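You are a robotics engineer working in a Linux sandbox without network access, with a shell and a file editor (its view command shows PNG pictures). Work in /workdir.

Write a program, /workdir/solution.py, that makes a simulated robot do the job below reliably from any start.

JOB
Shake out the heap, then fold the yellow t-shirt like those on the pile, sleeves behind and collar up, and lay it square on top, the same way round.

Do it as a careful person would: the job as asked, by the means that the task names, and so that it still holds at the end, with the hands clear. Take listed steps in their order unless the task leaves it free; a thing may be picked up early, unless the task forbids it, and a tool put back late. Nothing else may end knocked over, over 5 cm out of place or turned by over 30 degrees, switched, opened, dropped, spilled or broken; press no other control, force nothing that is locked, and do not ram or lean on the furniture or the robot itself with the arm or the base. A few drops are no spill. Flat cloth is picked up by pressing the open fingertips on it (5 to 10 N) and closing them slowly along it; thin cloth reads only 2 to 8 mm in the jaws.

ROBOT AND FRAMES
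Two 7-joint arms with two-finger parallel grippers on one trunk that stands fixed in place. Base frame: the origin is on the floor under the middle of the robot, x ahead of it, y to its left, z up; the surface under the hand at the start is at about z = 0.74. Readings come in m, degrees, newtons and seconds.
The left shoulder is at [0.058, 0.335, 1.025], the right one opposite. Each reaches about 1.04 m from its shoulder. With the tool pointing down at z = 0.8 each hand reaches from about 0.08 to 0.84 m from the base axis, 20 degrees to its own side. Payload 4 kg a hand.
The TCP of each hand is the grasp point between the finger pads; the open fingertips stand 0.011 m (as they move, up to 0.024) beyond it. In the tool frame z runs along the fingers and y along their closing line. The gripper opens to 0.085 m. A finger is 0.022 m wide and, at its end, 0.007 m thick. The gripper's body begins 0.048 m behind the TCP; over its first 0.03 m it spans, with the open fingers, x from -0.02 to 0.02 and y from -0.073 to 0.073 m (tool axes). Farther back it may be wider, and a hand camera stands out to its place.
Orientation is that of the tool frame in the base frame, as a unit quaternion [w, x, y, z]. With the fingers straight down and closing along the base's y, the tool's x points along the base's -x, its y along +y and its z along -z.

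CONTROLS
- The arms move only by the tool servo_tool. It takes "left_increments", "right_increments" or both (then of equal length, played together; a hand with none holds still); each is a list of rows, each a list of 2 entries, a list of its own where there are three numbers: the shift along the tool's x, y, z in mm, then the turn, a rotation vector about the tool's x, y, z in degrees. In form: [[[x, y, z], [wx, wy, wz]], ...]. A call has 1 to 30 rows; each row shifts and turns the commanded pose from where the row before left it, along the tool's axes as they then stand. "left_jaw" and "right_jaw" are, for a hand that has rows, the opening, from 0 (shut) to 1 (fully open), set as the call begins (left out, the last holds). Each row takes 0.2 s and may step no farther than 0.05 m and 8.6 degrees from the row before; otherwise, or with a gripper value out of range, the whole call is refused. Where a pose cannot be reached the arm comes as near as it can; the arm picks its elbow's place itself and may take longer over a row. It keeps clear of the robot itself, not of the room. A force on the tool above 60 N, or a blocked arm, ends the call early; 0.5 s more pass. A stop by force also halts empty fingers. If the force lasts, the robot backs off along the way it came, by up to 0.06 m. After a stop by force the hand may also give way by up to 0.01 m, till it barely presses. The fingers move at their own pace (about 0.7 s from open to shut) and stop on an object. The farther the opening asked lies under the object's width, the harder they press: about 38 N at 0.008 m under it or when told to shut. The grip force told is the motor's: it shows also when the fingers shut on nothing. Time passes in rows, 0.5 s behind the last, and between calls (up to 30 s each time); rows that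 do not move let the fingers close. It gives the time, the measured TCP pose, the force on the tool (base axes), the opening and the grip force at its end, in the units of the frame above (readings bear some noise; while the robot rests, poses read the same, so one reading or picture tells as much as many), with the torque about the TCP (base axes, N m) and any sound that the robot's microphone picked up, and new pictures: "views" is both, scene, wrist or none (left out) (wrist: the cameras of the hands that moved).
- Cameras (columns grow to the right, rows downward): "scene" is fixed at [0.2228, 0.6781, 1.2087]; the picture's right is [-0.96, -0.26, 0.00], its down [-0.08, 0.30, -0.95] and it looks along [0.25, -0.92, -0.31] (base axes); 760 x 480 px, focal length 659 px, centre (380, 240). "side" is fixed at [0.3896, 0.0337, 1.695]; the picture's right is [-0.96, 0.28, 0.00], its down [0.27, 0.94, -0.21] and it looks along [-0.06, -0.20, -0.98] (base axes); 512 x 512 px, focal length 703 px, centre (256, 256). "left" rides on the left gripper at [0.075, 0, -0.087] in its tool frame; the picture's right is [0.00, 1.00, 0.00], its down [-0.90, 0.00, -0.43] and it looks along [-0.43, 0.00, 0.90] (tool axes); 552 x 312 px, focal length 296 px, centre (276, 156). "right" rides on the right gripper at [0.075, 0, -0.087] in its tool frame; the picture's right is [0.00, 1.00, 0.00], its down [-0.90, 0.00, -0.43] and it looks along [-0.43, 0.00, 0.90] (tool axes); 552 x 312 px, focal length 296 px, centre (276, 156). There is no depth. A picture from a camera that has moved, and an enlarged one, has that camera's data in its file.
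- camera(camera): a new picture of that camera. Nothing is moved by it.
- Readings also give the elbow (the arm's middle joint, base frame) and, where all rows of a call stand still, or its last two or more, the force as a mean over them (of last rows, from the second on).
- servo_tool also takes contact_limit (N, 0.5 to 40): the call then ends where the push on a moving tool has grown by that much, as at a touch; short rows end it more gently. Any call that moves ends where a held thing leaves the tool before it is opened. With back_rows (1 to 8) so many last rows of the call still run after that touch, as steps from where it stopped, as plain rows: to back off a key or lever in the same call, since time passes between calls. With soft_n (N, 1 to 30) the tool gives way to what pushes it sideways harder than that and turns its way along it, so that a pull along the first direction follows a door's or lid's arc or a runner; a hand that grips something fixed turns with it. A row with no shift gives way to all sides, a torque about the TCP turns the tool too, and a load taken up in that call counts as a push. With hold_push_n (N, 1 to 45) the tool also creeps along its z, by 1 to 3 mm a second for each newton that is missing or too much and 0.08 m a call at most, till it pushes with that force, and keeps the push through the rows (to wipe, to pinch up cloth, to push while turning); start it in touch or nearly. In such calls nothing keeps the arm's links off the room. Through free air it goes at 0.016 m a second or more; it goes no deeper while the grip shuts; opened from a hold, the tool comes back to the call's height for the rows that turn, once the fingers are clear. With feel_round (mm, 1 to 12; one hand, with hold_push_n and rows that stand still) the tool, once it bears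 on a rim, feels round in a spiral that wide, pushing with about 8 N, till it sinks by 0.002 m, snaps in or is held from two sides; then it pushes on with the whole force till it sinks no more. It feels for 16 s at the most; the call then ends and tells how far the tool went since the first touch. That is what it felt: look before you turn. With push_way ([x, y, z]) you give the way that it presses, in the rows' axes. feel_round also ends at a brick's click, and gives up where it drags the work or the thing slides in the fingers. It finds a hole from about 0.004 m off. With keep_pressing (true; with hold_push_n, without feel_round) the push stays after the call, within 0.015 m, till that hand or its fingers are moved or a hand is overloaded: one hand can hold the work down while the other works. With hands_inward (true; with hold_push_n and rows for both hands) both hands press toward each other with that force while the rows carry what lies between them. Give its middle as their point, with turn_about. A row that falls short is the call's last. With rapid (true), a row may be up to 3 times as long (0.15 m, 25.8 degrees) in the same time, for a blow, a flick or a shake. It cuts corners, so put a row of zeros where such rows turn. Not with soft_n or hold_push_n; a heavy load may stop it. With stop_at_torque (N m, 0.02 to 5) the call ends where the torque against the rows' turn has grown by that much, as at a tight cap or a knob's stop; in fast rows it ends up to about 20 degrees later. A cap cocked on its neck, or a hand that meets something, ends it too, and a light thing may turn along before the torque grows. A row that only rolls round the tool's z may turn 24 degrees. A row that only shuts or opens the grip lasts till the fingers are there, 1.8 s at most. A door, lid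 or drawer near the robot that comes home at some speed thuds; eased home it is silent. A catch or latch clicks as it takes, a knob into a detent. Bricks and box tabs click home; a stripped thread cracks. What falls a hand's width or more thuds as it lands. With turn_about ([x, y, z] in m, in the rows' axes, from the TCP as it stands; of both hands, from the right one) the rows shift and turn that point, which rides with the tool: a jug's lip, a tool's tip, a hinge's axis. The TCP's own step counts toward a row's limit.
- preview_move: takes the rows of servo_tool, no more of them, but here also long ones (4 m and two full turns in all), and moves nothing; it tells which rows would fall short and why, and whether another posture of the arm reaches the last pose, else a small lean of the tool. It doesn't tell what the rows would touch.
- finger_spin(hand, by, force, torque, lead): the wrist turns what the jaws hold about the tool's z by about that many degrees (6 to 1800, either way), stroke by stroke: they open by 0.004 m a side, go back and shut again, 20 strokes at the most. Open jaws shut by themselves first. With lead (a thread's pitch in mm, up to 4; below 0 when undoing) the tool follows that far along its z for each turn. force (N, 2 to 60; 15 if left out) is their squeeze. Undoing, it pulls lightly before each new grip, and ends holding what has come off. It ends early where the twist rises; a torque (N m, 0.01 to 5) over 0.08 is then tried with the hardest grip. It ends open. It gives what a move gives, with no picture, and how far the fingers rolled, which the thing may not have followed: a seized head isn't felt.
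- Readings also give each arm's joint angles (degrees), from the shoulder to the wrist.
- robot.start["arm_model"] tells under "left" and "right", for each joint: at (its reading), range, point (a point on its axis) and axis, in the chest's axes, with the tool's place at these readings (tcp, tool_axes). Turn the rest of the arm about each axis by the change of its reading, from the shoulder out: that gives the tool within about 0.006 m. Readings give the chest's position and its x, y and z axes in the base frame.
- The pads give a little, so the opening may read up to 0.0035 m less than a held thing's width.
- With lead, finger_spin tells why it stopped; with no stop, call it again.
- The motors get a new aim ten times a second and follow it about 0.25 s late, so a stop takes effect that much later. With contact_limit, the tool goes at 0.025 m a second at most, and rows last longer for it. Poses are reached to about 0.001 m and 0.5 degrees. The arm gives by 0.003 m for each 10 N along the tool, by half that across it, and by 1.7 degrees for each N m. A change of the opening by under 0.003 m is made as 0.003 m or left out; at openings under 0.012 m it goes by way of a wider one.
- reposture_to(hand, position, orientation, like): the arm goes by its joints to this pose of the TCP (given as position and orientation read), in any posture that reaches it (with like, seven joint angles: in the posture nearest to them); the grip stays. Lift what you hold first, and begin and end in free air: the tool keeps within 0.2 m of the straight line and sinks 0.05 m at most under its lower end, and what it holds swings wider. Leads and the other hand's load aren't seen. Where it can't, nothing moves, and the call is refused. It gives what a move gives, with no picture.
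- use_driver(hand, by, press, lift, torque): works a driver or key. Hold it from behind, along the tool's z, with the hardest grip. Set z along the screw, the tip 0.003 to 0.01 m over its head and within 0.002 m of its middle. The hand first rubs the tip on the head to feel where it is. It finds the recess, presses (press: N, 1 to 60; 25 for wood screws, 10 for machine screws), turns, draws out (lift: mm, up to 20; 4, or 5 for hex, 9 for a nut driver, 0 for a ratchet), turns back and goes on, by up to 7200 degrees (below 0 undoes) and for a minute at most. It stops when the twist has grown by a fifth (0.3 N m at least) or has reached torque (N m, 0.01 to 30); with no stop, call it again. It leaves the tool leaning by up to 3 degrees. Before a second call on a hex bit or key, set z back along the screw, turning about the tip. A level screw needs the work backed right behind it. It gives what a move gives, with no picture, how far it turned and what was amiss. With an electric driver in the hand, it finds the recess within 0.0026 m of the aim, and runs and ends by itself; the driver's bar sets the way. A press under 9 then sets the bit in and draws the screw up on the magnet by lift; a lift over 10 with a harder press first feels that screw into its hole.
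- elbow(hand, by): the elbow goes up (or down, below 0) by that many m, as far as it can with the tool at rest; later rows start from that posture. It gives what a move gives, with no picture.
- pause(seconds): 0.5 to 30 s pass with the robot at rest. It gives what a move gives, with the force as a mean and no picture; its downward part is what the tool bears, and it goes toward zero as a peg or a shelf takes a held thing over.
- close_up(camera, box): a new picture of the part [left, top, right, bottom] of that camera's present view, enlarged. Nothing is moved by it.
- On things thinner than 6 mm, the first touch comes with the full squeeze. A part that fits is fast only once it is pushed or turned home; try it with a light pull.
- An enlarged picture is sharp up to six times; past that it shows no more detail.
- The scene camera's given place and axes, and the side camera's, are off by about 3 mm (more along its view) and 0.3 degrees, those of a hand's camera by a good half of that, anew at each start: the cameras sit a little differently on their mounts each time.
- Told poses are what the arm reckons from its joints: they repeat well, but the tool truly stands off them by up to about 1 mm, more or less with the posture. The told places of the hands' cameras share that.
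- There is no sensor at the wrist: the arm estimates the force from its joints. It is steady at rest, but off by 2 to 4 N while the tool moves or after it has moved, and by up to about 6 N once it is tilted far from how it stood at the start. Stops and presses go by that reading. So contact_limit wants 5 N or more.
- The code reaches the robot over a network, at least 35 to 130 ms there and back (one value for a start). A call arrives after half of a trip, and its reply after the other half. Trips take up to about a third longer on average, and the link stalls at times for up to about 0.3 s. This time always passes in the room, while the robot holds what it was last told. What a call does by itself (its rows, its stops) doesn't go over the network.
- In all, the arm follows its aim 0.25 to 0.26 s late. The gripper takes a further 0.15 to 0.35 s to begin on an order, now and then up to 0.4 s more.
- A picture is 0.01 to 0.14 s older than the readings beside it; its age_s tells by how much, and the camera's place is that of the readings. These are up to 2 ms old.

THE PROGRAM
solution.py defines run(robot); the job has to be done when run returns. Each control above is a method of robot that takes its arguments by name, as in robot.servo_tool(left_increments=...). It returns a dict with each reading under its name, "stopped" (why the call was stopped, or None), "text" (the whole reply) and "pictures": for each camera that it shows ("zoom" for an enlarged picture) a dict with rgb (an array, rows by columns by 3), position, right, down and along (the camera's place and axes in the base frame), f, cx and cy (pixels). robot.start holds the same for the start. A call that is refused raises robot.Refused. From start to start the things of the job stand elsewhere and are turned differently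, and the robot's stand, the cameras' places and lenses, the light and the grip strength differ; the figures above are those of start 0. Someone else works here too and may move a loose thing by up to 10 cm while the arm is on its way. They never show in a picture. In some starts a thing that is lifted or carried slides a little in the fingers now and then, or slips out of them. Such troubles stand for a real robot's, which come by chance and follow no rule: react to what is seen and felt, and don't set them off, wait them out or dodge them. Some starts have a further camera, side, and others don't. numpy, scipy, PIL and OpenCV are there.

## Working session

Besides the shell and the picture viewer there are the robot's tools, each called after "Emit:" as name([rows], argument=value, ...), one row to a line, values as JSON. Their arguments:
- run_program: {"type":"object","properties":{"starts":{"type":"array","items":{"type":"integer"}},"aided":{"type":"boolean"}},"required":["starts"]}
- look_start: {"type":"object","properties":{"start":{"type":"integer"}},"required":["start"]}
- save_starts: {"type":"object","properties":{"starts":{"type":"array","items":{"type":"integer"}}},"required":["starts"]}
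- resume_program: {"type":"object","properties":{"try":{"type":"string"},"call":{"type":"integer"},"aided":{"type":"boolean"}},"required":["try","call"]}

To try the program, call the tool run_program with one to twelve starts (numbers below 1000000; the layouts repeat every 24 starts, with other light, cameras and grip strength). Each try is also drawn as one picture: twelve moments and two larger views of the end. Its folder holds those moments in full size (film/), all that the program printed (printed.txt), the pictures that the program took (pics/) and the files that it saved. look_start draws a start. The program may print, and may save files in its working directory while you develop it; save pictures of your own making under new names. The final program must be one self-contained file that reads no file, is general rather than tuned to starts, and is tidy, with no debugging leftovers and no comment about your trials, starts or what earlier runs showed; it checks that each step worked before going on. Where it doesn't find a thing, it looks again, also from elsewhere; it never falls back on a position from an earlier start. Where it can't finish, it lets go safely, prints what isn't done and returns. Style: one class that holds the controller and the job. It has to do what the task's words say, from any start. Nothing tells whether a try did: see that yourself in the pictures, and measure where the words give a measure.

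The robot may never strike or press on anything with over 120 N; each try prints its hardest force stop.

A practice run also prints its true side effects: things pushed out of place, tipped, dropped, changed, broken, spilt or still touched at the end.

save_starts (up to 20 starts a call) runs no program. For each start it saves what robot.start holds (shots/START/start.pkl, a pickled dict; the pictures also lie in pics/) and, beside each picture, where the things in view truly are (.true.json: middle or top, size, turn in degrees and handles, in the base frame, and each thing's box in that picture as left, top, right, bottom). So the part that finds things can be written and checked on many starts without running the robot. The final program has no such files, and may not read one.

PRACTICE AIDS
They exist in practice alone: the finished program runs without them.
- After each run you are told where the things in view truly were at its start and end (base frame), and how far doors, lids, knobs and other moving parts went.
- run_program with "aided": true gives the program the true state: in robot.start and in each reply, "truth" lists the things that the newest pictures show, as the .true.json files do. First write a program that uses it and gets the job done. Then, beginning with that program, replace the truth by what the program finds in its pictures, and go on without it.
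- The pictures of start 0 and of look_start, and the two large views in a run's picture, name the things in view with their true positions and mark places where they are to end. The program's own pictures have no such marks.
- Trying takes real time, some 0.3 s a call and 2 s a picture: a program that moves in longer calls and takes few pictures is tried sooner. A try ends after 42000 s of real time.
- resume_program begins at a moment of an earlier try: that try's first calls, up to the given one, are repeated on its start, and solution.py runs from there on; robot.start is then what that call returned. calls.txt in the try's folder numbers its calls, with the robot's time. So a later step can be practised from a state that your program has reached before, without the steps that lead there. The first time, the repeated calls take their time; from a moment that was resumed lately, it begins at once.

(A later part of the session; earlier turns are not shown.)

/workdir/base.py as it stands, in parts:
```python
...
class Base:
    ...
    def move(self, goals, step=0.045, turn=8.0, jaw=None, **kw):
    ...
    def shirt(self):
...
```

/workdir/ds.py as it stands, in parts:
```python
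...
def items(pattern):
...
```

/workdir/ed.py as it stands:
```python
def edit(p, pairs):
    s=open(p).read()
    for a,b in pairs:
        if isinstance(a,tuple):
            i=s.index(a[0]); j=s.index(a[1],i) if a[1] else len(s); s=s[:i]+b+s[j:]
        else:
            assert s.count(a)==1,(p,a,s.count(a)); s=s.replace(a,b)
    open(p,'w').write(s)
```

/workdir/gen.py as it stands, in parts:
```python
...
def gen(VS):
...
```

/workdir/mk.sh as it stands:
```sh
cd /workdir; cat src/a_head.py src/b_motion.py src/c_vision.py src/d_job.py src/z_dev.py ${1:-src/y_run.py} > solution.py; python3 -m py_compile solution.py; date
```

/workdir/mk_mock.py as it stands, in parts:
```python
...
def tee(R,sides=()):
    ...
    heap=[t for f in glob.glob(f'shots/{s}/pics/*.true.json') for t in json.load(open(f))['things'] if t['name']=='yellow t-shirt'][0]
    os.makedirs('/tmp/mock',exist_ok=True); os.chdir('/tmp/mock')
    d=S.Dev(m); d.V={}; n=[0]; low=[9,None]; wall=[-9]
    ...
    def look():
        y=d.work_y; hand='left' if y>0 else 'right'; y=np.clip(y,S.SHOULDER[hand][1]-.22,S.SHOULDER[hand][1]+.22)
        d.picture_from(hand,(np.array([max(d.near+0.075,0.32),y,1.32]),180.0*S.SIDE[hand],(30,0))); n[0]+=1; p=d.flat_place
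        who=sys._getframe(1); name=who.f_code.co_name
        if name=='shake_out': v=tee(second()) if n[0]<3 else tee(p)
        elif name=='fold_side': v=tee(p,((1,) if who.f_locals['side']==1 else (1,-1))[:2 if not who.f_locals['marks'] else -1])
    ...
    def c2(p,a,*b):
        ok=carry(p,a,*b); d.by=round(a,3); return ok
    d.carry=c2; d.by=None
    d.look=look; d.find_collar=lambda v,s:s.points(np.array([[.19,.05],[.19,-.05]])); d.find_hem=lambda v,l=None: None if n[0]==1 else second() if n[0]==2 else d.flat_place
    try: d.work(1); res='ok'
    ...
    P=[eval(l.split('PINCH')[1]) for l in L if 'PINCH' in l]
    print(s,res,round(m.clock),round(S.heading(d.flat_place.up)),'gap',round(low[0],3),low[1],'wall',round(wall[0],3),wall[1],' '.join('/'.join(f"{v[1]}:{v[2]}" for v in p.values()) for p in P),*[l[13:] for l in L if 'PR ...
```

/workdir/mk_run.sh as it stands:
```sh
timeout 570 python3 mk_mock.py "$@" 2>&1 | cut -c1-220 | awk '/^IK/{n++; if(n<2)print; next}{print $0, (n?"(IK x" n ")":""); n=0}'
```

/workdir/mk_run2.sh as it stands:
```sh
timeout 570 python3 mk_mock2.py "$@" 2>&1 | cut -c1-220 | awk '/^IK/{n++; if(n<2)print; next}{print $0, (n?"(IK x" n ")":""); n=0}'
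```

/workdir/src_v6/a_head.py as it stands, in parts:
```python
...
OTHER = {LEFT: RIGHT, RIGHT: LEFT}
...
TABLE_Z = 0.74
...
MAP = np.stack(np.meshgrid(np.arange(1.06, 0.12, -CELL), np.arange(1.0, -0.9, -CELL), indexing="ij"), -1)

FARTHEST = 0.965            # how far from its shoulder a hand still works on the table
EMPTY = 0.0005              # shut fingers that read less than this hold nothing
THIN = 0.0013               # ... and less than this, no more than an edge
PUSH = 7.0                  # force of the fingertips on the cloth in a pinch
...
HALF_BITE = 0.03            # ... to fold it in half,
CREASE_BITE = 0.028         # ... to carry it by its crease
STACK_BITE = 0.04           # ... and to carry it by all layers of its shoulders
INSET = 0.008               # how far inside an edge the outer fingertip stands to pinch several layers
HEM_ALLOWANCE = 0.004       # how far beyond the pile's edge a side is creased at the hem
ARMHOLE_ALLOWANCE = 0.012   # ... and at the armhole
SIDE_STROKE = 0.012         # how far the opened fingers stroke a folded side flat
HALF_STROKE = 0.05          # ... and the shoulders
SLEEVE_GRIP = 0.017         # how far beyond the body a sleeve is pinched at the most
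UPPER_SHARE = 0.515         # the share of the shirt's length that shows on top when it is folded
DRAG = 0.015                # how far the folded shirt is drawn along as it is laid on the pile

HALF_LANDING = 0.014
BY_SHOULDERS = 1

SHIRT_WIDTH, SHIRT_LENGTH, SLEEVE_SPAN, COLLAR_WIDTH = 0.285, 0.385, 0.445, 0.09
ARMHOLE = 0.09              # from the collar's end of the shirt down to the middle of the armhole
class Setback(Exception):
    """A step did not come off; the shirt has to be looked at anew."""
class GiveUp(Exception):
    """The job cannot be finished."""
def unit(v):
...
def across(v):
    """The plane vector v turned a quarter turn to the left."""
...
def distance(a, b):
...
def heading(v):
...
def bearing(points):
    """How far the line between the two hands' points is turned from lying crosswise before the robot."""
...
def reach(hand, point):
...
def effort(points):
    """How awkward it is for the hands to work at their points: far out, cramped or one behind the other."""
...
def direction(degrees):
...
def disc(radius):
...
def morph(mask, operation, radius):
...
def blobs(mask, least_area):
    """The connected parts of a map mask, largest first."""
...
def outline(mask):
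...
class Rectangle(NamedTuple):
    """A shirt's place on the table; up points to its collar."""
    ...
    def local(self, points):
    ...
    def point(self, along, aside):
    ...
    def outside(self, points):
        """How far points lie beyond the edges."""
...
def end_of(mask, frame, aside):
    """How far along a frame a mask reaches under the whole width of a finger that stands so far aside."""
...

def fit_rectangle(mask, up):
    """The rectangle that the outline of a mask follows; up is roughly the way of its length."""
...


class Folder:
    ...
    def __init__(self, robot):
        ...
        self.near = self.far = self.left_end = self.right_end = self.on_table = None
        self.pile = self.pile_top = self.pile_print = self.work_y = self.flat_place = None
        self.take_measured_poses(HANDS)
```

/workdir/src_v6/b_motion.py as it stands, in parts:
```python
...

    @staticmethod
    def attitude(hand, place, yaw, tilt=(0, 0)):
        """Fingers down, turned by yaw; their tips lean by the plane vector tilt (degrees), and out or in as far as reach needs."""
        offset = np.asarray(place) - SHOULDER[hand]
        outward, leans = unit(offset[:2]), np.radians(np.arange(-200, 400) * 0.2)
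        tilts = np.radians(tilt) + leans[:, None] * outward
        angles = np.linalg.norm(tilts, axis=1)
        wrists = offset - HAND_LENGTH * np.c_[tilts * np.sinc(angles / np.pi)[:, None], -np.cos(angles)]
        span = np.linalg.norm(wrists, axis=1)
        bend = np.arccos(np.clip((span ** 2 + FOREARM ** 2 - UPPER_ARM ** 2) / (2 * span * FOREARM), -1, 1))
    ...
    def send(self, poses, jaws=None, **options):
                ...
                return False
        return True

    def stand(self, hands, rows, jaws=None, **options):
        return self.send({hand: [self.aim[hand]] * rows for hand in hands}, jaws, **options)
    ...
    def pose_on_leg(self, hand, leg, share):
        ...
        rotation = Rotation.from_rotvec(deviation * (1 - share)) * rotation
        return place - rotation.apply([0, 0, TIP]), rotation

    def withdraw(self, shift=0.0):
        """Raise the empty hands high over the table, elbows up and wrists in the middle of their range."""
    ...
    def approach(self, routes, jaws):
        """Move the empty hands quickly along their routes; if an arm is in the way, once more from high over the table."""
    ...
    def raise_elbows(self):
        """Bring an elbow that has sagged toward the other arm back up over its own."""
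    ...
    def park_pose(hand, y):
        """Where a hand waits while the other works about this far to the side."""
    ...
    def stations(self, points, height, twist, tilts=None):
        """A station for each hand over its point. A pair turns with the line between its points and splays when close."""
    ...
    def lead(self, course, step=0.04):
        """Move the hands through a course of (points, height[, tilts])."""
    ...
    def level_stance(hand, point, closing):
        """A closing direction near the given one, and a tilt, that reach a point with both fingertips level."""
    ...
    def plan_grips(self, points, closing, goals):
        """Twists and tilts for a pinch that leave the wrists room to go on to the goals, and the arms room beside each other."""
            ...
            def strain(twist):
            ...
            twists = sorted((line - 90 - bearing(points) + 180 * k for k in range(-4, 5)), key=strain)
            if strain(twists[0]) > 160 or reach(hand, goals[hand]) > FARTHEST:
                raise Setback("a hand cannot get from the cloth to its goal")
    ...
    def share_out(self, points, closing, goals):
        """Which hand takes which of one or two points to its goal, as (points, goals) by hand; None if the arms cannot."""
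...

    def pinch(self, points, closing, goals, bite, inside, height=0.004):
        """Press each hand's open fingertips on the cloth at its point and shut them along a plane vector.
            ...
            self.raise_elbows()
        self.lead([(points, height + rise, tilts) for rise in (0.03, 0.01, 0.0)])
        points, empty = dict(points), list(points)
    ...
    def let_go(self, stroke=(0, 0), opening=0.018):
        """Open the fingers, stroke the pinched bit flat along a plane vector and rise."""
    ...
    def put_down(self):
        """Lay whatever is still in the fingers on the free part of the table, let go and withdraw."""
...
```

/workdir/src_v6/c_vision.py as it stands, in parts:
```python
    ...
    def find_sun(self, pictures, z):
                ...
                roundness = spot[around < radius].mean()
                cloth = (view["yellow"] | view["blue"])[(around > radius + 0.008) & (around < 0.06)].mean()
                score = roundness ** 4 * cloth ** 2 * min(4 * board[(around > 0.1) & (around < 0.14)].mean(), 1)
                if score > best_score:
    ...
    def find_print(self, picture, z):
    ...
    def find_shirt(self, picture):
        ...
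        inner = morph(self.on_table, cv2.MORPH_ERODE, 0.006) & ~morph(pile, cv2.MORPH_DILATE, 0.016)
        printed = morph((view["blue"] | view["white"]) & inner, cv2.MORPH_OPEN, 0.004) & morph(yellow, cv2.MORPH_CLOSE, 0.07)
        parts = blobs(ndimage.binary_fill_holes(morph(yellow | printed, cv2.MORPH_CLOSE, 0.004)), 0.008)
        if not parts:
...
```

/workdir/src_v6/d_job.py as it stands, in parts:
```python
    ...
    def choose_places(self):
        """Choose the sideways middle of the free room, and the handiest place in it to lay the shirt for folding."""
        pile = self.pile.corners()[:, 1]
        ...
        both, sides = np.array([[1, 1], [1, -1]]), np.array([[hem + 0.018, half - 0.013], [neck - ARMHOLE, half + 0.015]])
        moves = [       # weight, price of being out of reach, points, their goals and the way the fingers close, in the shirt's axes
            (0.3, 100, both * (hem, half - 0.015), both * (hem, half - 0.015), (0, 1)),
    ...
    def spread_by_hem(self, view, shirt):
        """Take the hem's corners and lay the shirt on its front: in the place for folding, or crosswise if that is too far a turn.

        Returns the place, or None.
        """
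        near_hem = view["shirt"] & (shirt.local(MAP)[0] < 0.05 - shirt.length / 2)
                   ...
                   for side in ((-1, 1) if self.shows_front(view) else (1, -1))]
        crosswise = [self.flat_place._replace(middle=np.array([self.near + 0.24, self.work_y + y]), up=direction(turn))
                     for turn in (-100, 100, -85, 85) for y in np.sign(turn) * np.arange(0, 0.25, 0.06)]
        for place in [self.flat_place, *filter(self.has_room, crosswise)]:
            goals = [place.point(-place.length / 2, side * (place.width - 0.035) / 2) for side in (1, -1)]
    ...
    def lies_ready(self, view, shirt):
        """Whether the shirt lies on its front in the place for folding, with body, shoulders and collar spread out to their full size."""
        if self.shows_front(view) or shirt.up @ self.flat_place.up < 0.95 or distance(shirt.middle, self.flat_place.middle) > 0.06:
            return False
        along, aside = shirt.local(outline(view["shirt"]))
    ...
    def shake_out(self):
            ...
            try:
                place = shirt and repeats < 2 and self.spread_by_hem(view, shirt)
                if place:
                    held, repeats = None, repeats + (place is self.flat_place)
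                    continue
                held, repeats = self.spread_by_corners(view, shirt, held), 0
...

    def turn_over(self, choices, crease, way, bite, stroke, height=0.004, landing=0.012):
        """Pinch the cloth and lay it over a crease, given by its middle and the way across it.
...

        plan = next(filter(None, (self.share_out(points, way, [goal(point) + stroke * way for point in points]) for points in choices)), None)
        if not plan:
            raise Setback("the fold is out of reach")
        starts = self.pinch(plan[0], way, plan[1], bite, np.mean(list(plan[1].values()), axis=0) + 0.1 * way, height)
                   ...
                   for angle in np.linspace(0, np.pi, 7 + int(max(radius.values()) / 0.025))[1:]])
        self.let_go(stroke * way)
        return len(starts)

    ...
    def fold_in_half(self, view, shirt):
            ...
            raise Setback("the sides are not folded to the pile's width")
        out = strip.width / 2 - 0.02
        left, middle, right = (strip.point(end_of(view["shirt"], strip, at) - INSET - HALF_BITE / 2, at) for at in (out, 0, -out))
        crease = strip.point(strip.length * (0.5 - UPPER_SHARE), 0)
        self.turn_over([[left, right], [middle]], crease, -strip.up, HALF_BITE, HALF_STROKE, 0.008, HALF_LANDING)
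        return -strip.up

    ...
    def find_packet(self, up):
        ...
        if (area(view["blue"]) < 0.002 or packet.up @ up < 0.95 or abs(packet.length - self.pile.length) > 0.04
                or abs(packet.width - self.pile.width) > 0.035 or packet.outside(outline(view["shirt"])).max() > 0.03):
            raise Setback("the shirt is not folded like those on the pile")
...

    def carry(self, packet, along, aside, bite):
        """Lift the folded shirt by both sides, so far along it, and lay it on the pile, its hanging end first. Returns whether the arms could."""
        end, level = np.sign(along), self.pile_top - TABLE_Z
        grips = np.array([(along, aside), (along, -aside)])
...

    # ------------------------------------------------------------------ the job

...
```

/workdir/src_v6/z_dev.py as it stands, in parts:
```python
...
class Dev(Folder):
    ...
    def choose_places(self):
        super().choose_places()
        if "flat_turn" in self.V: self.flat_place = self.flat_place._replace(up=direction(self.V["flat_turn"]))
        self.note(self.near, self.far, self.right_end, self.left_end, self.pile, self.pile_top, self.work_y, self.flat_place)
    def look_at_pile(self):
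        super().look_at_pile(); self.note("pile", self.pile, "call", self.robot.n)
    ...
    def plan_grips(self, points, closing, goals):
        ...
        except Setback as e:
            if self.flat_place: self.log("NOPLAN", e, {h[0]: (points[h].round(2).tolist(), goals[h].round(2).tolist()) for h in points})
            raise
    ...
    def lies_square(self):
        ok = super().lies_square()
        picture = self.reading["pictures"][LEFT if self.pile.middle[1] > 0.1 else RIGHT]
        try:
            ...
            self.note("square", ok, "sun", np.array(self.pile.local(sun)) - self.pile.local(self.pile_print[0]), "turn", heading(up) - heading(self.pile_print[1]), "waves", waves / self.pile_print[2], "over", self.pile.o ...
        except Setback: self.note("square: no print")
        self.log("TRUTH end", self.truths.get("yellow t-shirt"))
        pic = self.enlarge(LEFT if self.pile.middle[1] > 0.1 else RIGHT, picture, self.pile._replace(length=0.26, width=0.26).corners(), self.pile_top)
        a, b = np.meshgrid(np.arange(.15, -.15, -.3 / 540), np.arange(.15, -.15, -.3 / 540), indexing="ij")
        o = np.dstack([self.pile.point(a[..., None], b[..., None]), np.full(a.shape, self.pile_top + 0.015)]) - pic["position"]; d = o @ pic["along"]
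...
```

View /workdir/v/m.png

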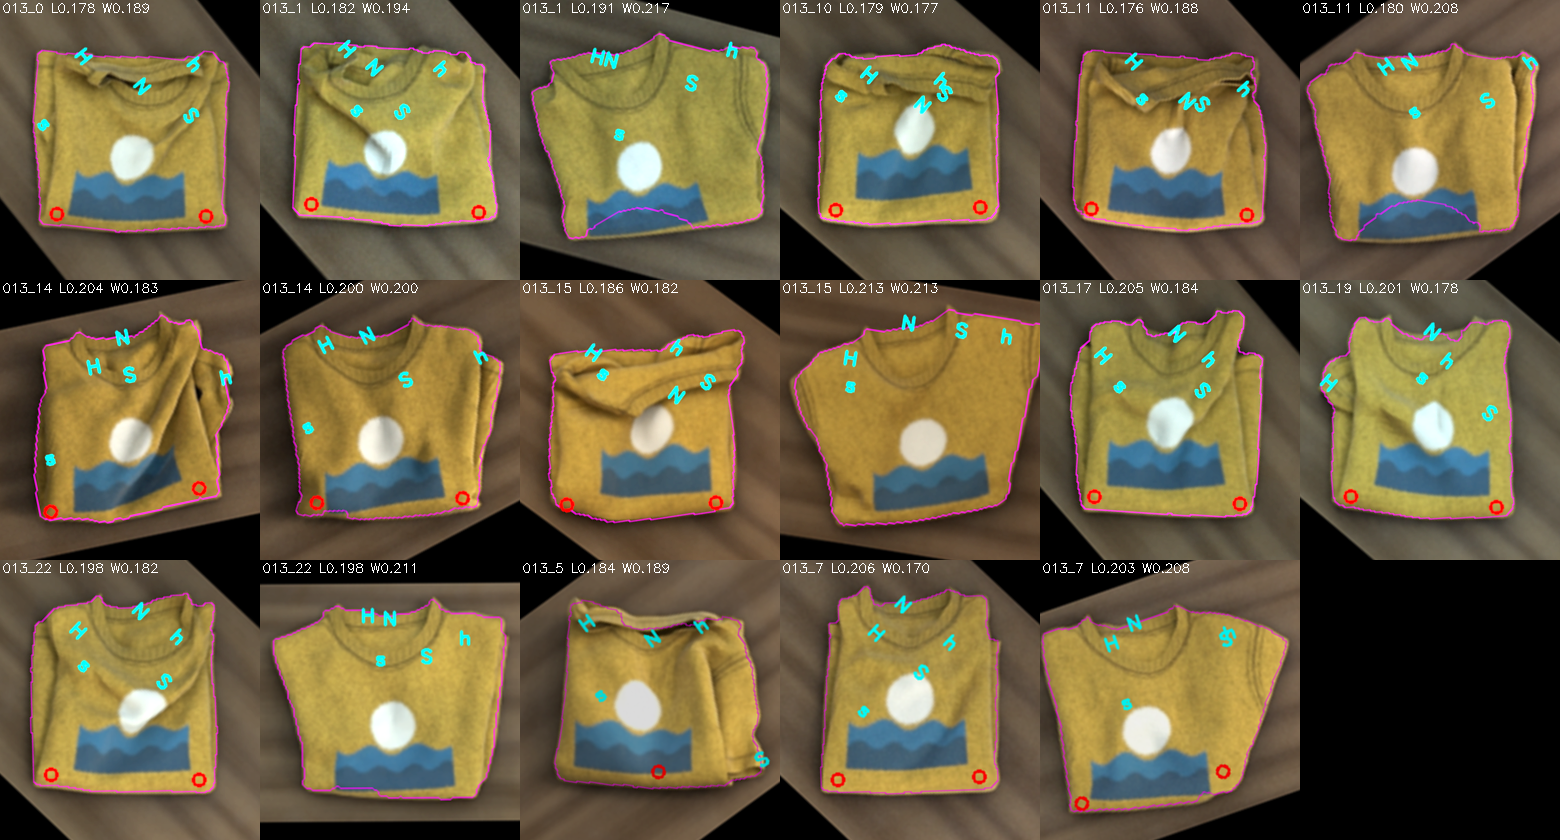

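```bash
cd /workdir; cat > e16.py <<'E'
from ed import edit
edit('src/a_head.py',[
("FARTHEST = 0.965            # how far from its shoulder a hand still works on the table\n",
 "FARTHEST = 0.965            # how far from its shoulder a hand still works on the table\nFARTHEST_ON_PILE = 0.995    # ... and on the pile\n"),
("HEM_ALLOWANCE = 0.004 ","HEM_ALLOWANCE = 0.002 "),
("ARMHOLE_ALLOWANCE = 0.012 ","ARMHOLE_ALLOWANCE = 0.007 "),
("HALF_STROKE = 0.05  ","HALF_STROKE = 0.07  "),
("DRAG = 0.015 ","DRAG = 0.025 "),
("HALF_LANDING = 0.014\nBY_SHOULDERS = 1\n","HALF_LANDING = 0.014\nHALF_OPENING = 0.018\nHALF_INSET = 0.008\n"),
(("def fit_rectangle","def fit_rectangle"),'''def shoulder_grips(mask, frame, depth):
    """Two places so deep inside the shoulders of a shirt whose sides are folded, as (along, aside) in its frame."""
    along, aside = frame.local(MAP[mask])
    top, half, grips = frame.length / 2, frame.width / 2, []
    for side in (1, -1):
        edge = min((side * aside[abs(top - along - below) < 0.003]).max() for below in (0.045, 0.06))
        out = side * np.clip(edge - 0.018, half - 0.03, half - 0.016)
        grips.append((np.clip(end_of(mask, frame, out), top - 0.04, top - 0.018) - depth, out))
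    return np.array(grips)


'''),
("self.work_y = self.flat_place = None","self.work_y = self.flat_places = None"),
])
edit('src/b_motion.py',[
("            if strain(twists[0]) > 160 or reach(hand, goals[hand]) > FARTHEST:",
 "            if strain(twists[0]) > 160 or reach(hand, goals[hand]) > (FARTHEST_ON_PILE if self.pile.outside(goals[hand]) < 0 else FARTHEST):"),
(("    def pinch(self","        self.lead([(points, height + rise"),'''    def hover(self, points, closing, goals, opening, height):
        """Bring the hands over their points, their fingers set apart along a plane vector. Returns their tilts."""
        self.twist, tilts = self.plan_grips(points, closing, goals)
        routes = {hand: [station] for hand, station in self.stations(points, height, self.twist, tilts).items()}
        for hand in set(HANDS) - set(points):
            routes[hand] = [self.park_pose(hand, points[OTHER[hand]][1])]
        self.approach(routes, dict.fromkeys(points, opening))
        if len(points) == 2:
            self.raise_elbows()
        return tilts

    def pinch(self, points, closing, goals, bite, inside, height=0.004):
        """Press each hand's open fingertips on the cloth at its point and shut them along a plane vector.

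        A hand that stays empty tries again a little nearer to the point inside. Returns the points that are held.
        """
        tilts = self.hover(points, closing, goals, bite, height + 0.1)
'''),
])
edit('src/c_vision.py',[
('''        printed = morph((view["blue"] | view["white"]) & inner, cv2.MORPH_OPEN, 0.004) & morph(yellow, cv2.MORPH_CLOSE, 0.07)
''','''        printed = view["blue"] & morph(yellow, cv2.MORPH_DILATE, 0.04) | view["white"] & morph(yellow, cv2.MORPH_CLOSE, 0.07)
        printed = morph(printed & inner, cv2.MORPH_OPEN, 0.004)
'''),
('''                cloth = (view["yellow"] | view["blue"])[(around > radius + 0.008) & (around < 0.06)].mean()
''','''                cloth = (view["yellow"] | view["blue"])[(around > radius + 0.008) & (around < radius + 0.036)].mean()
'''),
('''    @staticmethod
    def find_corners(shirt):''','''    @staticmethod
    def is_smooth(view, packet):
        """Whether the chest of a folded shirt is free of the shadows that wrinkles or a flopped collar cast."""
        along, aside = packet.local(MAP)
        chest = morph(view["yellow"], cv2.MORPH_ERODE, 0.006) & (along > 0.01) & (along < packet.length / 2) & (abs(aside) < 0.06)
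        return (cv2.morphologyEx(view["light"], cv2.MORPH_BLACKHAT, disc(0.012))[chest] > 0.25).mean() < 0.06

    @staticmethod
    def find_corners(shirt):'''),
])
edit('src/d_job.py',[
("and the handiest place in it to lay the shirt for folding","and the handiest places in it to lay the shirt for folding"),
(("        moves = [   ","    @staticmethod\n    def pair"),'''        shoulders = both * (hem + 0.03, 0.066)
        moves = [       # weight, price of being out of reach, points, their goals and the way the fingers close, in the shirt's axes
            (0.3, 100, both * (hem, half - 0.015), both * (hem, half - 0.015), (0, 1)),
            *((1, 5, sides * side, sides * side * (1, 0.4), (0, 1)) for side in both),
            (1, 5, both * (neck - 0.04, 0.068), both * (hem - 0.015, 0.068), (1, 0)),
            (1, 5, shoulders, None, (1, 0))]

        def cost(place):
            points = place.points(rim)
            gaps = np.r_[points.min(0) - (self.near + 0.02, self.right_end + 0.02), (self.far - 0.08, self.left_end - 0.02) - points.max(0),
                         self.pile.outside(points).min() - 0.055]
            efforts = [weight * min(effort(dict(zip(hands, place.points(grips)))) for hands in (HANDS, HANDS[::-1])) for weight, _, grips, *_ in moves]
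            return 1000 * np.maximum(-gaps, 0).sum() + 15 * max(0.025 - gaps[-1], 0) + sum(efforts)

        def handicap(place, weight, price, grips, goals, closing):
            closing = place.point(*closing) - place.middle
            plan = self.share_out(place.points(grips), closing, self.pile.points(both * (0.06, -0.066)) if goals is None else place.points(goals))
            return weight * sum(abs(self.level_stance(*grip, closing)[0] - heading(closing)) for grip in plan[0].items()) / 30 if plan else price

        offers = []
        for turn in range(135, 226, 5):
            places = [Rectangle(np.array([self.near + x, self.work_y + y]), direction(turn), SHIRT_LENGTH, SHIRT_WIDTH)
                      for x in np.arange(0.225, 0.29, 0.015) for y in np.arange(-0.1, 0.11, 0.02)]
            prices = [(cost(place) + sum(handicap(place, *move) for move in moves), place) for place in sorted(places, key=cost)[:4]]
            offers.append(min(prices, key=lambda offer: offer[0]))
        offers.sort(key=lambda offer: offer[0])
        self.flat_places = [place for price, place in offers if price < offers[0][0] + 3]

'''),
("lay the shirt on its front: in the place for folding,","lay the shirt on its front: in a place for folding,"),
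("        crosswise = [self.flat_place._replace(middle=np.array([self.near + 0.24, self.work_y + y]), up=direction(turn))",
 "        crosswise = [Rectangle(np.array([self.near + 0.24, self.work_y + y]), direction(turn), SHIRT_LENGTH, SHIRT_WIDTH)"),
("[self.flat_place, *filter(self.has_room, crosswise)]","[*self.flat_places, *filter(self.has_room, crosswise)]"),
('''in the place for folding, with body, shoulders and collar spread out to their full size."""
        if self.shows_front(view) or shirt.up @ self.flat_place.up < 0.95 or distance(shirt.middle, self.flat_place.middle) > 0.06:
''','''in a place for folding, with body, shoulders and collar spread out to their full size."""
        if self.shows_front(view) or all(shirt.up @ place.up < 0.95 or distance(shirt.middle, place.middle) > 0.06 for place in self.flat_places):
'''),
('''        Returns the place, or None.
''','''        Returns whether the arms could.
'''),
('''                return place
        return None
''','''                return True
        return False
'''),
('''                place = shirt and repeats < 2 and self.spread_by_hem(view, shirt)
                if place:
                    held, repeats = None, repeats + (place is self.flat_place)
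''','''                if shirt and repeats < 3 and self.spread_by_hem(view, shirt):
                    held, repeats = None, repeats + 1
'''),
("height=0.004, landing=0.012):","height=0.004, landing=0.012, opening=0.018):"),
('''        plan = next(filter(None, (self.share_out(points, way, [goal(point) + stroke * way for point in points]) for points in choices)), None)
        if not plan:
''','''        for points, length in itertools.product(choices, (stroke, 0.85 * stroke, 0.6 * stroke)):
            if plan := self.share_out(points, way, [goal(point) + length * way for point in points]):
                break
        else:
'''),
("        self.let_go(stroke * way)\n","        self.let_go(length * way, opening)\n"),
(("        out = strip.width / 2 - 0.02\n","        return -strip.up"),'''        depth = HALF_INSET + HALF_BITE / 2
        choices = strip.points(shoulder_grips(view["shirt"], strip, depth)), [strip.point(end_of(view["shirt"], strip, 0) - depth, 0)]
        self.turn_over(choices, strip.point(strip.length * (0.5 - UPPER_SHARE), 0), -strip.up, HALF_BITE, HALF_STROKE, 0.008, HALF_LANDING, HALF_OPENING)
'''),
(("    def carry(self","    # ------------------------------------------------------------------ the job"),'''    def comb(self, packet):
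        """Stroke over the chest of the folded shirt with two fingers, to turn back a collar that has flopped onto it."""
        course = [(packet.point(along, 0), height) for along, height in ((-0.04, 0.045), (-0.025, 0.018), (0.02, 0.01), (0.125, 0.008))]
        plan = self.share_out([course[0][0]], across(packet.up), [course[-1][0]])
        if plan:
            (hand,), tilts = plan[0], self.hover(plan[0], across(packet.up), plan[1], 0.06, 0.12)
            self.lead([({hand: course[0][0]}, course[0][1], tilts)])
            self.lead([({hand: point}, height, tilts) for point, height in course[1:]], 0.012)
            self.lead([({hand: course[-1][0]}, 0.12, tilts)])

    def carry(self, packet, grips, bite):
        """Lift the folded shirt by two places (along, aside) and lay it on the pile, its hanging end first. Returns whether the arms could."""
        along, level = grips[0, 0], self.pile_top - TABLE_Z
        plan = self.share_out(packet.points(grips), packet.up, self.pile.points(grips))
        if not plan:
            return False
        points = self.pinch(plan[0], packet.up, plan[1], bite, packet.middle, 0.01)

        def over_pile(short):
            return {hand: self.pile.point(*packet.local(point - np.sign(along) * short * packet.up)) for hand, point in points.items()}

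        hang = packet.length / 2 + abs(along)
        high, start = hang + level + 0.045, over_pile(hang + DRAG)
        lifted = {hand: point - along * packet.up for hand, point in points.items()}
        self.lead([(lifted, high)])
        self.lead(self.swing(lifted, np.mean(list(start.values()), axis=0), bearing(start), (high, high)))
        self.lead([(start, level + hang + 0.01), (over_pile(0.03), level + 0.055), (over_pile(0), level + 0.032), (over_pile(0), level + 0.018)], 0.025)
        self.let_go(opening=bite - 0.004)
        return True

    def lies_square(self):
        """Whether the shirt on top of the pile is smooth and shows its print like the one below, with nothing hanging over."""
        picture = self.picture_over(self.pile.middle)
        try:
            sun, up, waves = self.find_print(picture, self.pile_top + 0.025)
        except Setback:
            return False
        pile_sun, pile_up, pile_waves = self.pile_print
        view = self.classify(picture, self.pile_top + 0.01)
        cloth = blobs(morph(view["yellow"], cv2.MORPH_OPEN, 0.002), 0)[0]
        return (abs((sun - pile_sun) @ self.pile.up) < 0.025 and abs((sun - pile_sun) @ across(self.pile.up)) < 0.018
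                and up @ pile_up > np.cos(np.radians(12)) and waves > 0.7 * pile_waves and self.pile.outside(MAP[cloth]).max() < 0.02
                and self.is_smooth(view, self.pile))

    def stack(self, up, last_attempt):
        """Lay the folded shirt on the pile, by its shoulders or else by its crease; if it does not lie neatly there, take it off again."""
        self.look_at_pile()
        view, packet = self.find_packet(up)
        for _ in range(2):
            if not self.is_smooth(view, packet):
                self.comb(packet)
                view, packet = self.find_packet(up)
        shoulders = shoulder_grips(view["shirt"], packet, INSET + STACK_BITE / 2)
        shoulders[:, 0] = min(*shoulders[:, 0], 0.165 - packet.length / 2)
        crease = np.array([((CREASE_BITE - packet.length) / 2, side * (packet.width / 2 - 0.018)) for side in (1, -1)])
        if not (self.carry(packet, shoulders, STACK_BITE) or self.carry(packet, crease, CREASE_BITE)):
            raise Setback("the pile is out of reach")
        if self.lies_square():
            return
        if last_attempt:
            raise GiveUp("the shirt lies on the pile, but not neatly")
        self.take_off_pile()
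        raise Setback("the shirt did not lie neatly on the pile")

    def take_off_pile(self):
        self.toss(self.pile.point(0.02, 0), self.pile.up, self.pile.point(-0.05, 0), self.pile_top - TABLE_Z)

'''),
("or packet.outside(outline(view[\"shirt\"])).max() > 0.03):","or packet.outside(outline(view[\"shirt\"])).max() > 0.035):"),
])
edit('src/z_dev.py',[
('''        super().choose_places()
        if "flat_turn" in self.V: self.flat_place = self.flat_place._replace(up=direction(self.V["flat_turn"]))
        self.note(self.near, self.far, self.right_end, self.left_end, self.pile, self.pile_top, self.work_y, self.flat_place)
''','''        self.flat_places = None; super().choose_places(); self.spreads_left = self.V.get("spreads", 6)
        self.note(self.near, self.far, self.right_end, self.left_end, self.pile, self.pile_top, self.work_y, self.flat_places[0], [round(heading(p.up)) for p in self.flat_places])
    def is_smooth(self, view, packet):
        along, aside = packet.local(MAP)
        chest = morph(view["yellow"], cv2.MORPH_ERODE, 0.006) & (along > 0.01) & (along < packet.length / 2) & (abs(aside) < 0.06)
        self.note("smooth", float((cv2.morphologyEx(view["light"], cv2.MORPH_BLACKHAT, disc(0.012))[chest] > 0.25).mean()))
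        return super().is_smooth(view, packet)
    def comb(self, packet):
        self.note("comb"); super().comb(packet)
    def stack(self, *a):
        try: super().stack(*a)
        finally:
            if self.V.get("toss_end") and self.V.get("carried"): self.take_off_pile(); self.put_down(); self.look_at_pile(); self.look()
'''),
("            if self.flat_place: self.log","            if self.flat_places: self.log"),
("        ok = super().lies_square()\n","        ok = super().lies_square(); self.V['carried'] = 1\n"),
('''        except Setback: self.note("square: no print")
''','''        except Setback: self.note("square: no print")
        self.is_smooth(self.classify(picture, self.pile_top + 0.01), self.pile)
        np.savez_compressed("endpic.npz", pile=np.r_[self.pile.middle, self.pile.up, self.pile.length, self.pile.width, self.pile_top], prnt=np.r_[self.pile_print[0], self.pile_print[1], self.pile_print[2]], **{k: v for k, v in picture.items() if k in ("rgb", "position", "right", "down", "along", "f", "cx", "cy")})
'''),
])
edit('mk_mock.py',[
("n[0]+=1; p=d.flat_place\n","n[0]+=1; p=d.flat_place\n"),
("        ok=carry(p,a,*b); d.by=round(a,3); return ok","        ok=carry(p,a,*b); d.by=round(a[0,0],3); return ok"),
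("    d.carry=c2; d.by=None\n","""    d.carry=c2; d.by=None; d.flat_place=None; combs=[0]
    def smooth(v,p):
        combs[0]+=1; return combs[0]>1
    d.is_smooth=smooth; spread=d.spread
    def sp(view,corners,closing,goals,start,hang):
        r=spread(view,corners,closing,goals,start,hang)
        if r and hang>.31: e=np.mean(goals,axis=0); u=S.unit(start-e); d.flat_place=S.Rectangle(e+u*.1925,u,.385,.285)
        return r
    d.spread=sp
"""),
("if name=='shake_out': v=tee(second()) if n[0]<3 else tee(p)","if name=='shake_out': v=tee(second()) if n[0]<3 or p is None else tee(p)"),
("second() if n[0]==2 else d.flat_place","second() if n[0]==2 or d.flat_place is None else d.flat_place"),
("round(S.heading(d.flat_place.up))","d.flat_place and round(S.heading(d.flat_place.up)),len(d.flat_places)"),
])
E
python3 e16.py && sh mk.sh && sed 's#/tmp/mock#/tmp/mock2#g' mk_mock.py > mk_mock2.py && nproc && (sh mk_run.sh 0 1 2 3 4 5 6 7 8 9 10 11 > /tmp/a.txt & sh mk_run2.sh 12 13 14 15 16 17 18 19 20 21 22 23 > /tmp/b.txt; wait; cat /tmp/a.txt /tmp/b.txt)
```

```text
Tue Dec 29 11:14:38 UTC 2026
2
0 ok 129 -145 9 gap 0.02 (1, 'right') wall -0.013 2 0:0/0:0 0:0/0:0 0:0/0:0 0:0/0:0 0:0/0:0 0:0/-20:18 BY 0.054 
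1 ok 132 -160 11 gap 0.035 (3, 'right') wall -0.004 2 0:0/0:0 0:0/0:0 0:0/0:0 0:0/0:0 0:0/0:0 0:0/0:6 BY 0.055 
2 ok 127 145 12 gap 0.021 (3, 'right') wall -0.011 2 0:0/0:0 0:0/0:0 0:0/0:0 30:30/0:0 0:0/0:0 0:6/0:0 BY 0.054 
3 ok 126 145 14 gap 0.017 (2, 'right') wall -0.008 2 0:0/0:0 0:0/0:0 0:0/0:0 40:30/0:0 0:0/0:0 0:0/0:0 BY 0.054 
4 ok 128 145 12 gap 0.012 (1, 'right') wall -0.026 2 0:0/0:0 0:3/0:0 0:0/0:0 50:39/0:0 0:0/0:0 -10:18/0:3 BY 0.054 
5 ok 129 145 12 gap 0.007 (7, 'left') wall -0.043 2 0:12/0:0 0:0/0:0 0:0/0:0 30:27/0:0 0:0/0:0 -40:24/0:0 BY 0.054 
6 ok 130 -155 12 gap 0.014 (1, 'right') wall -0.0 2 0:0/0:0 0:0/0:0 0:0/0:0 0:0/0:0 0:0/0:0 0:0/0:6 BY 0.054 
7 ok 127 145 11 gap 0.018 (1, 'right') wall -0.023 2 0:0/0:0 0:9/0:0 0:0/0:0 50:45/0:0 0:0/0:0 0:15/0:6 BY 0.054 
8 ok 126 145 13 gap 0.021 (3, 'right') wall -0.01 2 0:0/0:3 0:0/0:0 0:0/0:0 40:30/0:0 0:0/0:0 0:0/0:0 BY 0.055 
9 ok 131 -160 14 gap 0.037 (1, 'right') wall -0.021 2 0:0/0:0 0:0/0:0 0:24/0:0 0:0/0:0 0:0/0:0 0:0/-20:18 BY 0.054 
10 ok 144 -160 12 gap 0.037 (1, 'right') wall -0.021 2 0:0/0:0 0:0/0:0 0:0/0:0 0:0 0:0 0:0/0:0 0:0/-20:18 BY 0.055 
11 ok 130 -155 13 gap 0.029 (7, 'left') wall -0.002 2 0:0/0:0 0:0/0:0 0:0/0:0 0:0/0:0 0:0/0:0 0:0/0:9 BY 0.054 
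12 ok 131 -150 13 gap 0.02 (1, 'right') wall -0.024 2 0:0/0:0 0:0/0:0 0:0/0:0 0:0/0:0 0:0/0:0 0:0/-40:18 BY 0.054 
13 ok 130 -155 12 gap 0.023 (1, 'right') wall -0.001 2 0:0/0:0 0:0/0:0 0:0/0:0 0:0/0:0 0:0/0:0 0:0/0:6 BY 0.054 
14 ok 153 160 1 gap 0.005 (2, 'right') wall -0.041 2 0:0/-60:45 30:45/0:6 0:6 0:0 0:21 0:0 0:18/0:0 -10:21/-10:45 BY 0.054 
15 ok 143 -170 15 gap 0.037 (1, 'right') wall -0.027 2 0:0/0:0 0:0/0:0 0:0/0:0 0:0 0:0 0:0/0:0 0:0/0:21 BY 0.054 
16 ok 127 150 12 gap 0.01 (1, 'right') wall -0.033 2 0:0/0:0 0:0/0:0 0:0/0:0 30:33/0:0 0:0/0:0 -40:18/0:0 BY 0.054 
17 ok 127 -175 12 gap 0.021 (3, 'right') wall -0.024 2 0:0/0:0 0:0/0:0 0:0/0:0 20:30/0:0 0:0/0:3 0:0/0:3 BY 0.054 
18 ok 126 145 15 gap 0.014 (1, 'right') wall -0.008 2 0:0/0:0 0:0/0:0 0:0/0:0 40:30/0:0 0:0/0:0 0:0/0:0 BY 0.054 
19 ok 128 145 13 gap 0.027 (4, 'right') wall -0.023 2 0:0/-10:9 0:6/0:0 0:0/0:0 50:45/0:0 0:0/0:0 0:18/0:6 BY 0.055 
IK left [0.36  0.637 1.084] 0.014 3.1 [-175.  -36.  -88.   84.  -37.   93.  103.]
20 ok 128 165 14 gap 0.018 (1, 'right') wall -0.003 2 0:0/0:0 0:0/0:0 0:0/0:0 30:33/0:0 0:0/0:0 0:0/0:0 BY 0.055 (IK x1)
21 ok 130 -155 11 gap 0.042 (1, 'left') wall 0.0 2 0:0/0:0 0:0/0:0 0:0/0:0 0:0/0:0 0:0/0:0 0:0/0:0 BY 0.054 
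22 ok 127 145 14 gap 0.025 (1, 'right') wall -0.011 2 0:0/0:0 0:0/0:0 0:0/0:0 30:33/0:0 0:0/0:0 0:3/0:0 BY 0.054 
23 ok 131 -160 12 gap 0.035 (1, 'right') wall -0.015 2 0:0/0:0 0:0/0:0 0:3/0:0 0:0/0:0 0:0/0:0 0:0/-10:18 BY 0.055 
```

```bash
cd /workdir; python3 - <<'E'
from ed import edit
edit('src/d_job.py',[
('''            return weight * sum(abs(self.level_stance(*grip, closing)[0] - heading(closing)) for grip in plan[0].items()) / 30 if plan else price
''','''            if not plan:
                return price
            return skew_price * sum(abs(self.level_stance(*grip, closing)[0] - heading(closing)) for grip in plan[0].items())
'''),
("def handicap(place, weight, price, grips, goals, closing):","def handicap(place, price, skew_price, grips, goals, closing):"),
(("        moves = [   ","        def cost"),'''        moves = [       # weight; prices of being out of reach and of a degree of skew; points, goals and closing way in the shirt's axes
            (0.3, 100, 0, both * (hem, half - 0.015), both * (hem, half - 0.015), (0, 1)),
            *((1, 5, 0.025, sides * side, sides * side * (1, 0.4), (0, 1)) for side in both),
            (1, 5, 0.025, both * (neck - 0.04, 0.068), both * (hem - 0.015, 0.068), (1, 0)),
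            (1, 5, 0.005, both * (hem + 0.03, 0.066), None, (1, 0))]

'''),
("        shoulders = both * (hem + 0.03, 0.066)\n",""),
("for weight, _, grips, *_ in moves]","for weight, _, _, grips, *_ in moves]"),
("handicap(place, *move)","handicap(place, *move[1:])"),
])
E
sh mk.sh; (sh mk_run.sh 0 1 2 3 4 5 6 7 8 9 10 11 > /tmp/a.txt & sh mk_run2.sh 12 13 14 15 16 17 18 19 20 21 22 23 > /tmp/b.txt; wait; cat /tmp/a.txt /tmp/b.txt)
```

```text
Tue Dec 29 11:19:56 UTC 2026
0 ok 129 -135 9 gap 0.02 (1, 'right') wall -0.017 2 0:0/0:0 0:0/0:0 0:0/0:0 0:0/0:0 0:0/0:0 0:0/-40:18 BY 0.054 
1 ok 130 -135 12 gap 0.027 (5, 'right') wall -0.009 2 0:0/0:0 0:0/0:0 0:0/0:0 0:0/0:0 0:0/0:0 0:0/20:18 BY 0.054 
2 ok 128 -145 13 gap 0.029 (5, 'right') wall -0.02 3 0:0/0:0 0:0/0:0 0:12/0:0 0:0/0:0 0:0/0:0 0:0/-50:27 BY 0.054 
3 ok 130 -155 15 gap 0.018 (3, 'right') wall -0.026 3 0:0/0:0 0:0/0:0 0:15/0:0 0:0/0:0 0:0/0:0 0:0/-40:24 BY 0.054 
4 ok 129 -150 12 gap 0.012 (1, 'right') wall -0.038 6 0:0/0:0 0:3/0:0 -10:21/0:0 0:0/0:0 0:0/0:0 0:0/-60:33 BY 0.054 
5 ok 129 145 12 gap 0.007 (7, 'left') wall -0.043 2 0:12/0:0 0:0/0:0 0:0/0:0 30:27/0:0 0:0/0:0 -40:24/0:0 BY 0.054 
6 ok 129 -135 12 gap 0.014 (1, 'right') wall -0.012 2 0:0/0:0 0:0/0:0 0:0/0:0 0:0/0:0 0:0/0:0 0:0/30:15 BY 0.054 
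7 ok 129 -145 12 gap 0.01 (5, 'right') wall -0.032 3 0:0/0:0 0:9/0:0 0:18/0:0 0:0/0:0 0:0/0:0 0:0/-60:42 BY 0.054 
8 ok 129 -145 14 gap 0.024 (1, 'right') wall -0.036 6 0:0/0:3 0:0/0:0 0:9/0:0 0:0/0:0 0:0/0:0 0:0/-50:30 BY 0.055 
9 ok 128 -145 14 gap 0.035 (5, 'right') wall -0.025 3 0:0/0:0 0:0/0:0 -10:18/0:0 0:0/0:0 0:0/0:0 0:0/40:21 BY 0.054 
10 ok 129 -145 13 gap 0.032 (5, 'right') wall -0.033 2 0:0/0:0 0:0/0:0 0:0/0:0 0:0/0:0 0:0/0:0 0:0/-50:21 BY 0.055 
11 ok 130 -155 14 gap 0.029 (7, 'left') wall -0.002 2 0:0/0:0 0:0/0:0 0:0/0:0 0:0/0:0 0:0/0:0 0:0/0:9 BY 0.054 
12 ok 129 -145 13 gap 0.02 (1, 'right') wall -0.033 2 0:0/0:0 0:0/0:0 0:0/0:0 0:0/0:0 0:0/0:0 0:0/-50:21 BY 0.054 
13 ok 130 -150 13 gap 0.023 (1, 'right') wall -0.004 2 0:0/0:0 0:0/0:0 0:0/0:0 0:0/0:0 0:0/0:0 0:0/-10:9 BY 0.054 
14 ok 153 160 1 gap 0.005 (2, 'right') wall -0.041 2 0:0/-60:45 30:45/0:6 0:6 0:0 0:21 0:0 0:18/0:0 -10:21/-10:45 BY 0.054 
15 ok 131 -150 14 gap 0.031 (5, 'right') wall -0.034 2 0:0/0:0 0:0/0:0 0:0/0:0 0:0/0:0 0:0/0:0 0:0/-40:27 BY 0.054 
16 ok 128 -145 12 gap 0.01 (1, 'right') wall -0.04 3 0:0/0:0 0:0/0:0 -20:21/0:0 0:0/0:0 0:0/0:0 0:0/60:27 BY 0.055 
17 ok 129 -135 11 gap 0.028 (5, 'right') wall -0.027 1 0:0/0:0 0:0/0:0 0:0/0:0 0:0/0:0 0:0/0:0 0:0/-60:24 BY 0.054 
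18 ok 129 -145 16 gap 0.014 (1, 'right') wall -0.036 6 0:0/0:0 0:0/0:0 0:9/0:0 0:0/0:0 0:0/0:0 0:0/-50:30 BY 0.054 
19 ok 130 -145 14 gap 0.011 (5, 'right') wall -0.033 3 0:0/-10:9 0:6/0:0 0:21/0:0 0:0/0:0 0:0/0:0 0:0/-60:42 BY 0.055 
20 ok 130 -145 14 gap 0.018 (1, 'right') wall -0.036 6 0:0/0:0 0:0/0:0 0:0/0:0 0:0/0:0 0:0/0:0 0:0/-50:27 BY 0.054 
21 ok 130 -155 12 gap 0.042 (1, 'left') wall 0.0 2 0:0/0:0 0:0/0:0 0:0/0:0 0:0/0:0 0:0/0:0 0:0/0:0 BY 0.054 
22 ok 128 -145 14 gap 0.025 (1, 'right') wall -0.022 3 0:0/0:0 0:0/0:0 0:12/0:0 0:0/0:0 0:0/0:0 0:0/-50:27 BY 0.054 
23 ok 129 -145 12 gap 0.035 (1, 'right') wall -0.023 2 0:0/0:0 0:0/0:0 0:0/0:0 0:0/0:0 0:0/0:0 0:0/-40:18 BY 0.055 
```

```bash
cd /workdir; python3 - <<'E'
from ed import edit
edit('src/z_dev.py',[
('''self.spreads_left = self.V.get("spreads", 6)
''','''self.spreads_left = self.V.get("spreads", 5)
        self.flat_places.sort(key=lambda p: -np.sign(heading(p.up)) * self.V.get("prefer", 0))
''')])
from gen import gen
A=dict(attempts=1)
gen({0:dict(A,toss_end=1),12:dict(A,HALF_STROKE=.085),5:dict(A,HALF_OPENING=.03),14:dict(A),19:dict(A,HALF_STROKE=.085,HALF_OPENING=.03),7:dict(A,prefer=1),
4:dict(A,HALF_INSET=.013,HALF_STROKE=.085),22:dict(A,prefer=1,HALF_OPENING=.03,toss_end=1),10:dict(A,HALF_OPENING=.03),15:dict(A,HALF_INSET=.013),9:dict(A,HALF_STROKE=.085,HALF_OPENING=.03),3:dict(A,prefer=1,HALF_STROKE=.085)})
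E
sh mk.sh src/y_gen.py; sed -n '/def choose_places/,/def pair/p' src/d_job.py | head -50
```

```text
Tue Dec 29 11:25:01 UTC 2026
    def choose_places(self):
        """Choose the sideways middle of the free room, and the handiest places in it to lay the shirt for folding."""
        pile = self.pile.corners()[:, 1]
        rooms = (pile.max() + 0.275, self.left_end - 0.26), (self.right_end + 0.26, pile.min() - 0.275)
        low, high = max(rooms, key=lambda room: room[1] - room[0])
        self.work_y = float(np.clip(0.0, low, high)) if low < high else (low + high) / 2

        hem, neck, half = -SHIRT_LENGTH / 2, SHIRT_LENGTH / 2, SHIRT_WIDTH / 2
        flank = [*np.linspace((hem, half), (0.03, half), 5), (0.03, 0.19), (neck - 0.07, 0.2), (neck, 0.06), (neck + 0.02, 0.05)]
        rim = np.array([(along, side * aside) for along, aside in flank for side in (1, -1)])
        both, sides = np.array([[1, 1], [1, -1]]), np.array([[hem + 0.018, half - 0.013], [neck - ARMHOLE, half + 0.015]])
        moves = [       # weight; prices of being out of reach and of a degree of skew; points, goals and closing way in the shirt's axes
            (0.3, 100, 0, both * (hem, half - 0.015), both * (hem, half - 0.015), (0, 1)),
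            *((1, 5, 0.025, sides * side, sides * side * (1, 0.4), (0, 1)) for side in both),
            (1, 5, 0.025, both * (neck - 0.04, 0.068), both * (hem - 0.015, 0.068), (1, 0)),
            (1, 5, 0.005, both * (hem + 0.03, 0.066), None, (1, 0))]

        def cost(place):
            points = place.points(rim)
            gaps = np.r_[points.min(0) - (self.near + 0.02, self.right_end + 0.02), (self.far - 0.08, self.left_end - 0.02) - points.max(0),
                         self.pile.outside(points).min() - 0.055]
            efforts = [weight * min(effort(dict(zip(hands, place.points(grips)))) for hands in (HANDS, HANDS[::-1])) for weight, _, _, grips, *_ in moves]
            return 1000 * np.maximum(-gaps, 0).sum() + 15 * max(0.025 - gaps[-1], 0) + sum(efforts)

        def handicap(place, price, skew_price, grips, goals, closing):
            closing = place.point(*closing) - place.middle
            plan = self.share_out(place.points(grips), closing, self.pile.points(both * (0.06, -0.066)) if goals is None else place.points(goals))
            if not plan:
                return price
            return skew_price * sum(abs(self.level_stance(*grip, closing)[0] - heading(closing)) for grip in plan[0].items())

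        offers = []
        for turn in range(135, 226, 5):
            places = [Rectangle(np.array([self.near + x, self.work_y + y]), direction(turn), SHIRT_LENGTH, SHIRT_WIDTH)
                      for x in np.arange(0.225, 0.29, 0.015) for y in np.arange(-0.1, 0.11, 0.02)]
            prices = [(cost(place) + sum(handicap(place, *move[1:]) for move in moves), place) for place in sorted(places, key=cost)[:4]]
            offers.append(min(prices, key=lambda offer: offer[0]))
        offers.sort(key=lambda offer: offer[0])
        self.flat_places = [place for price, place in offers if price < offers[0][0] + 3]

    @staticmethod
    def pair(middle, turn, span):
```

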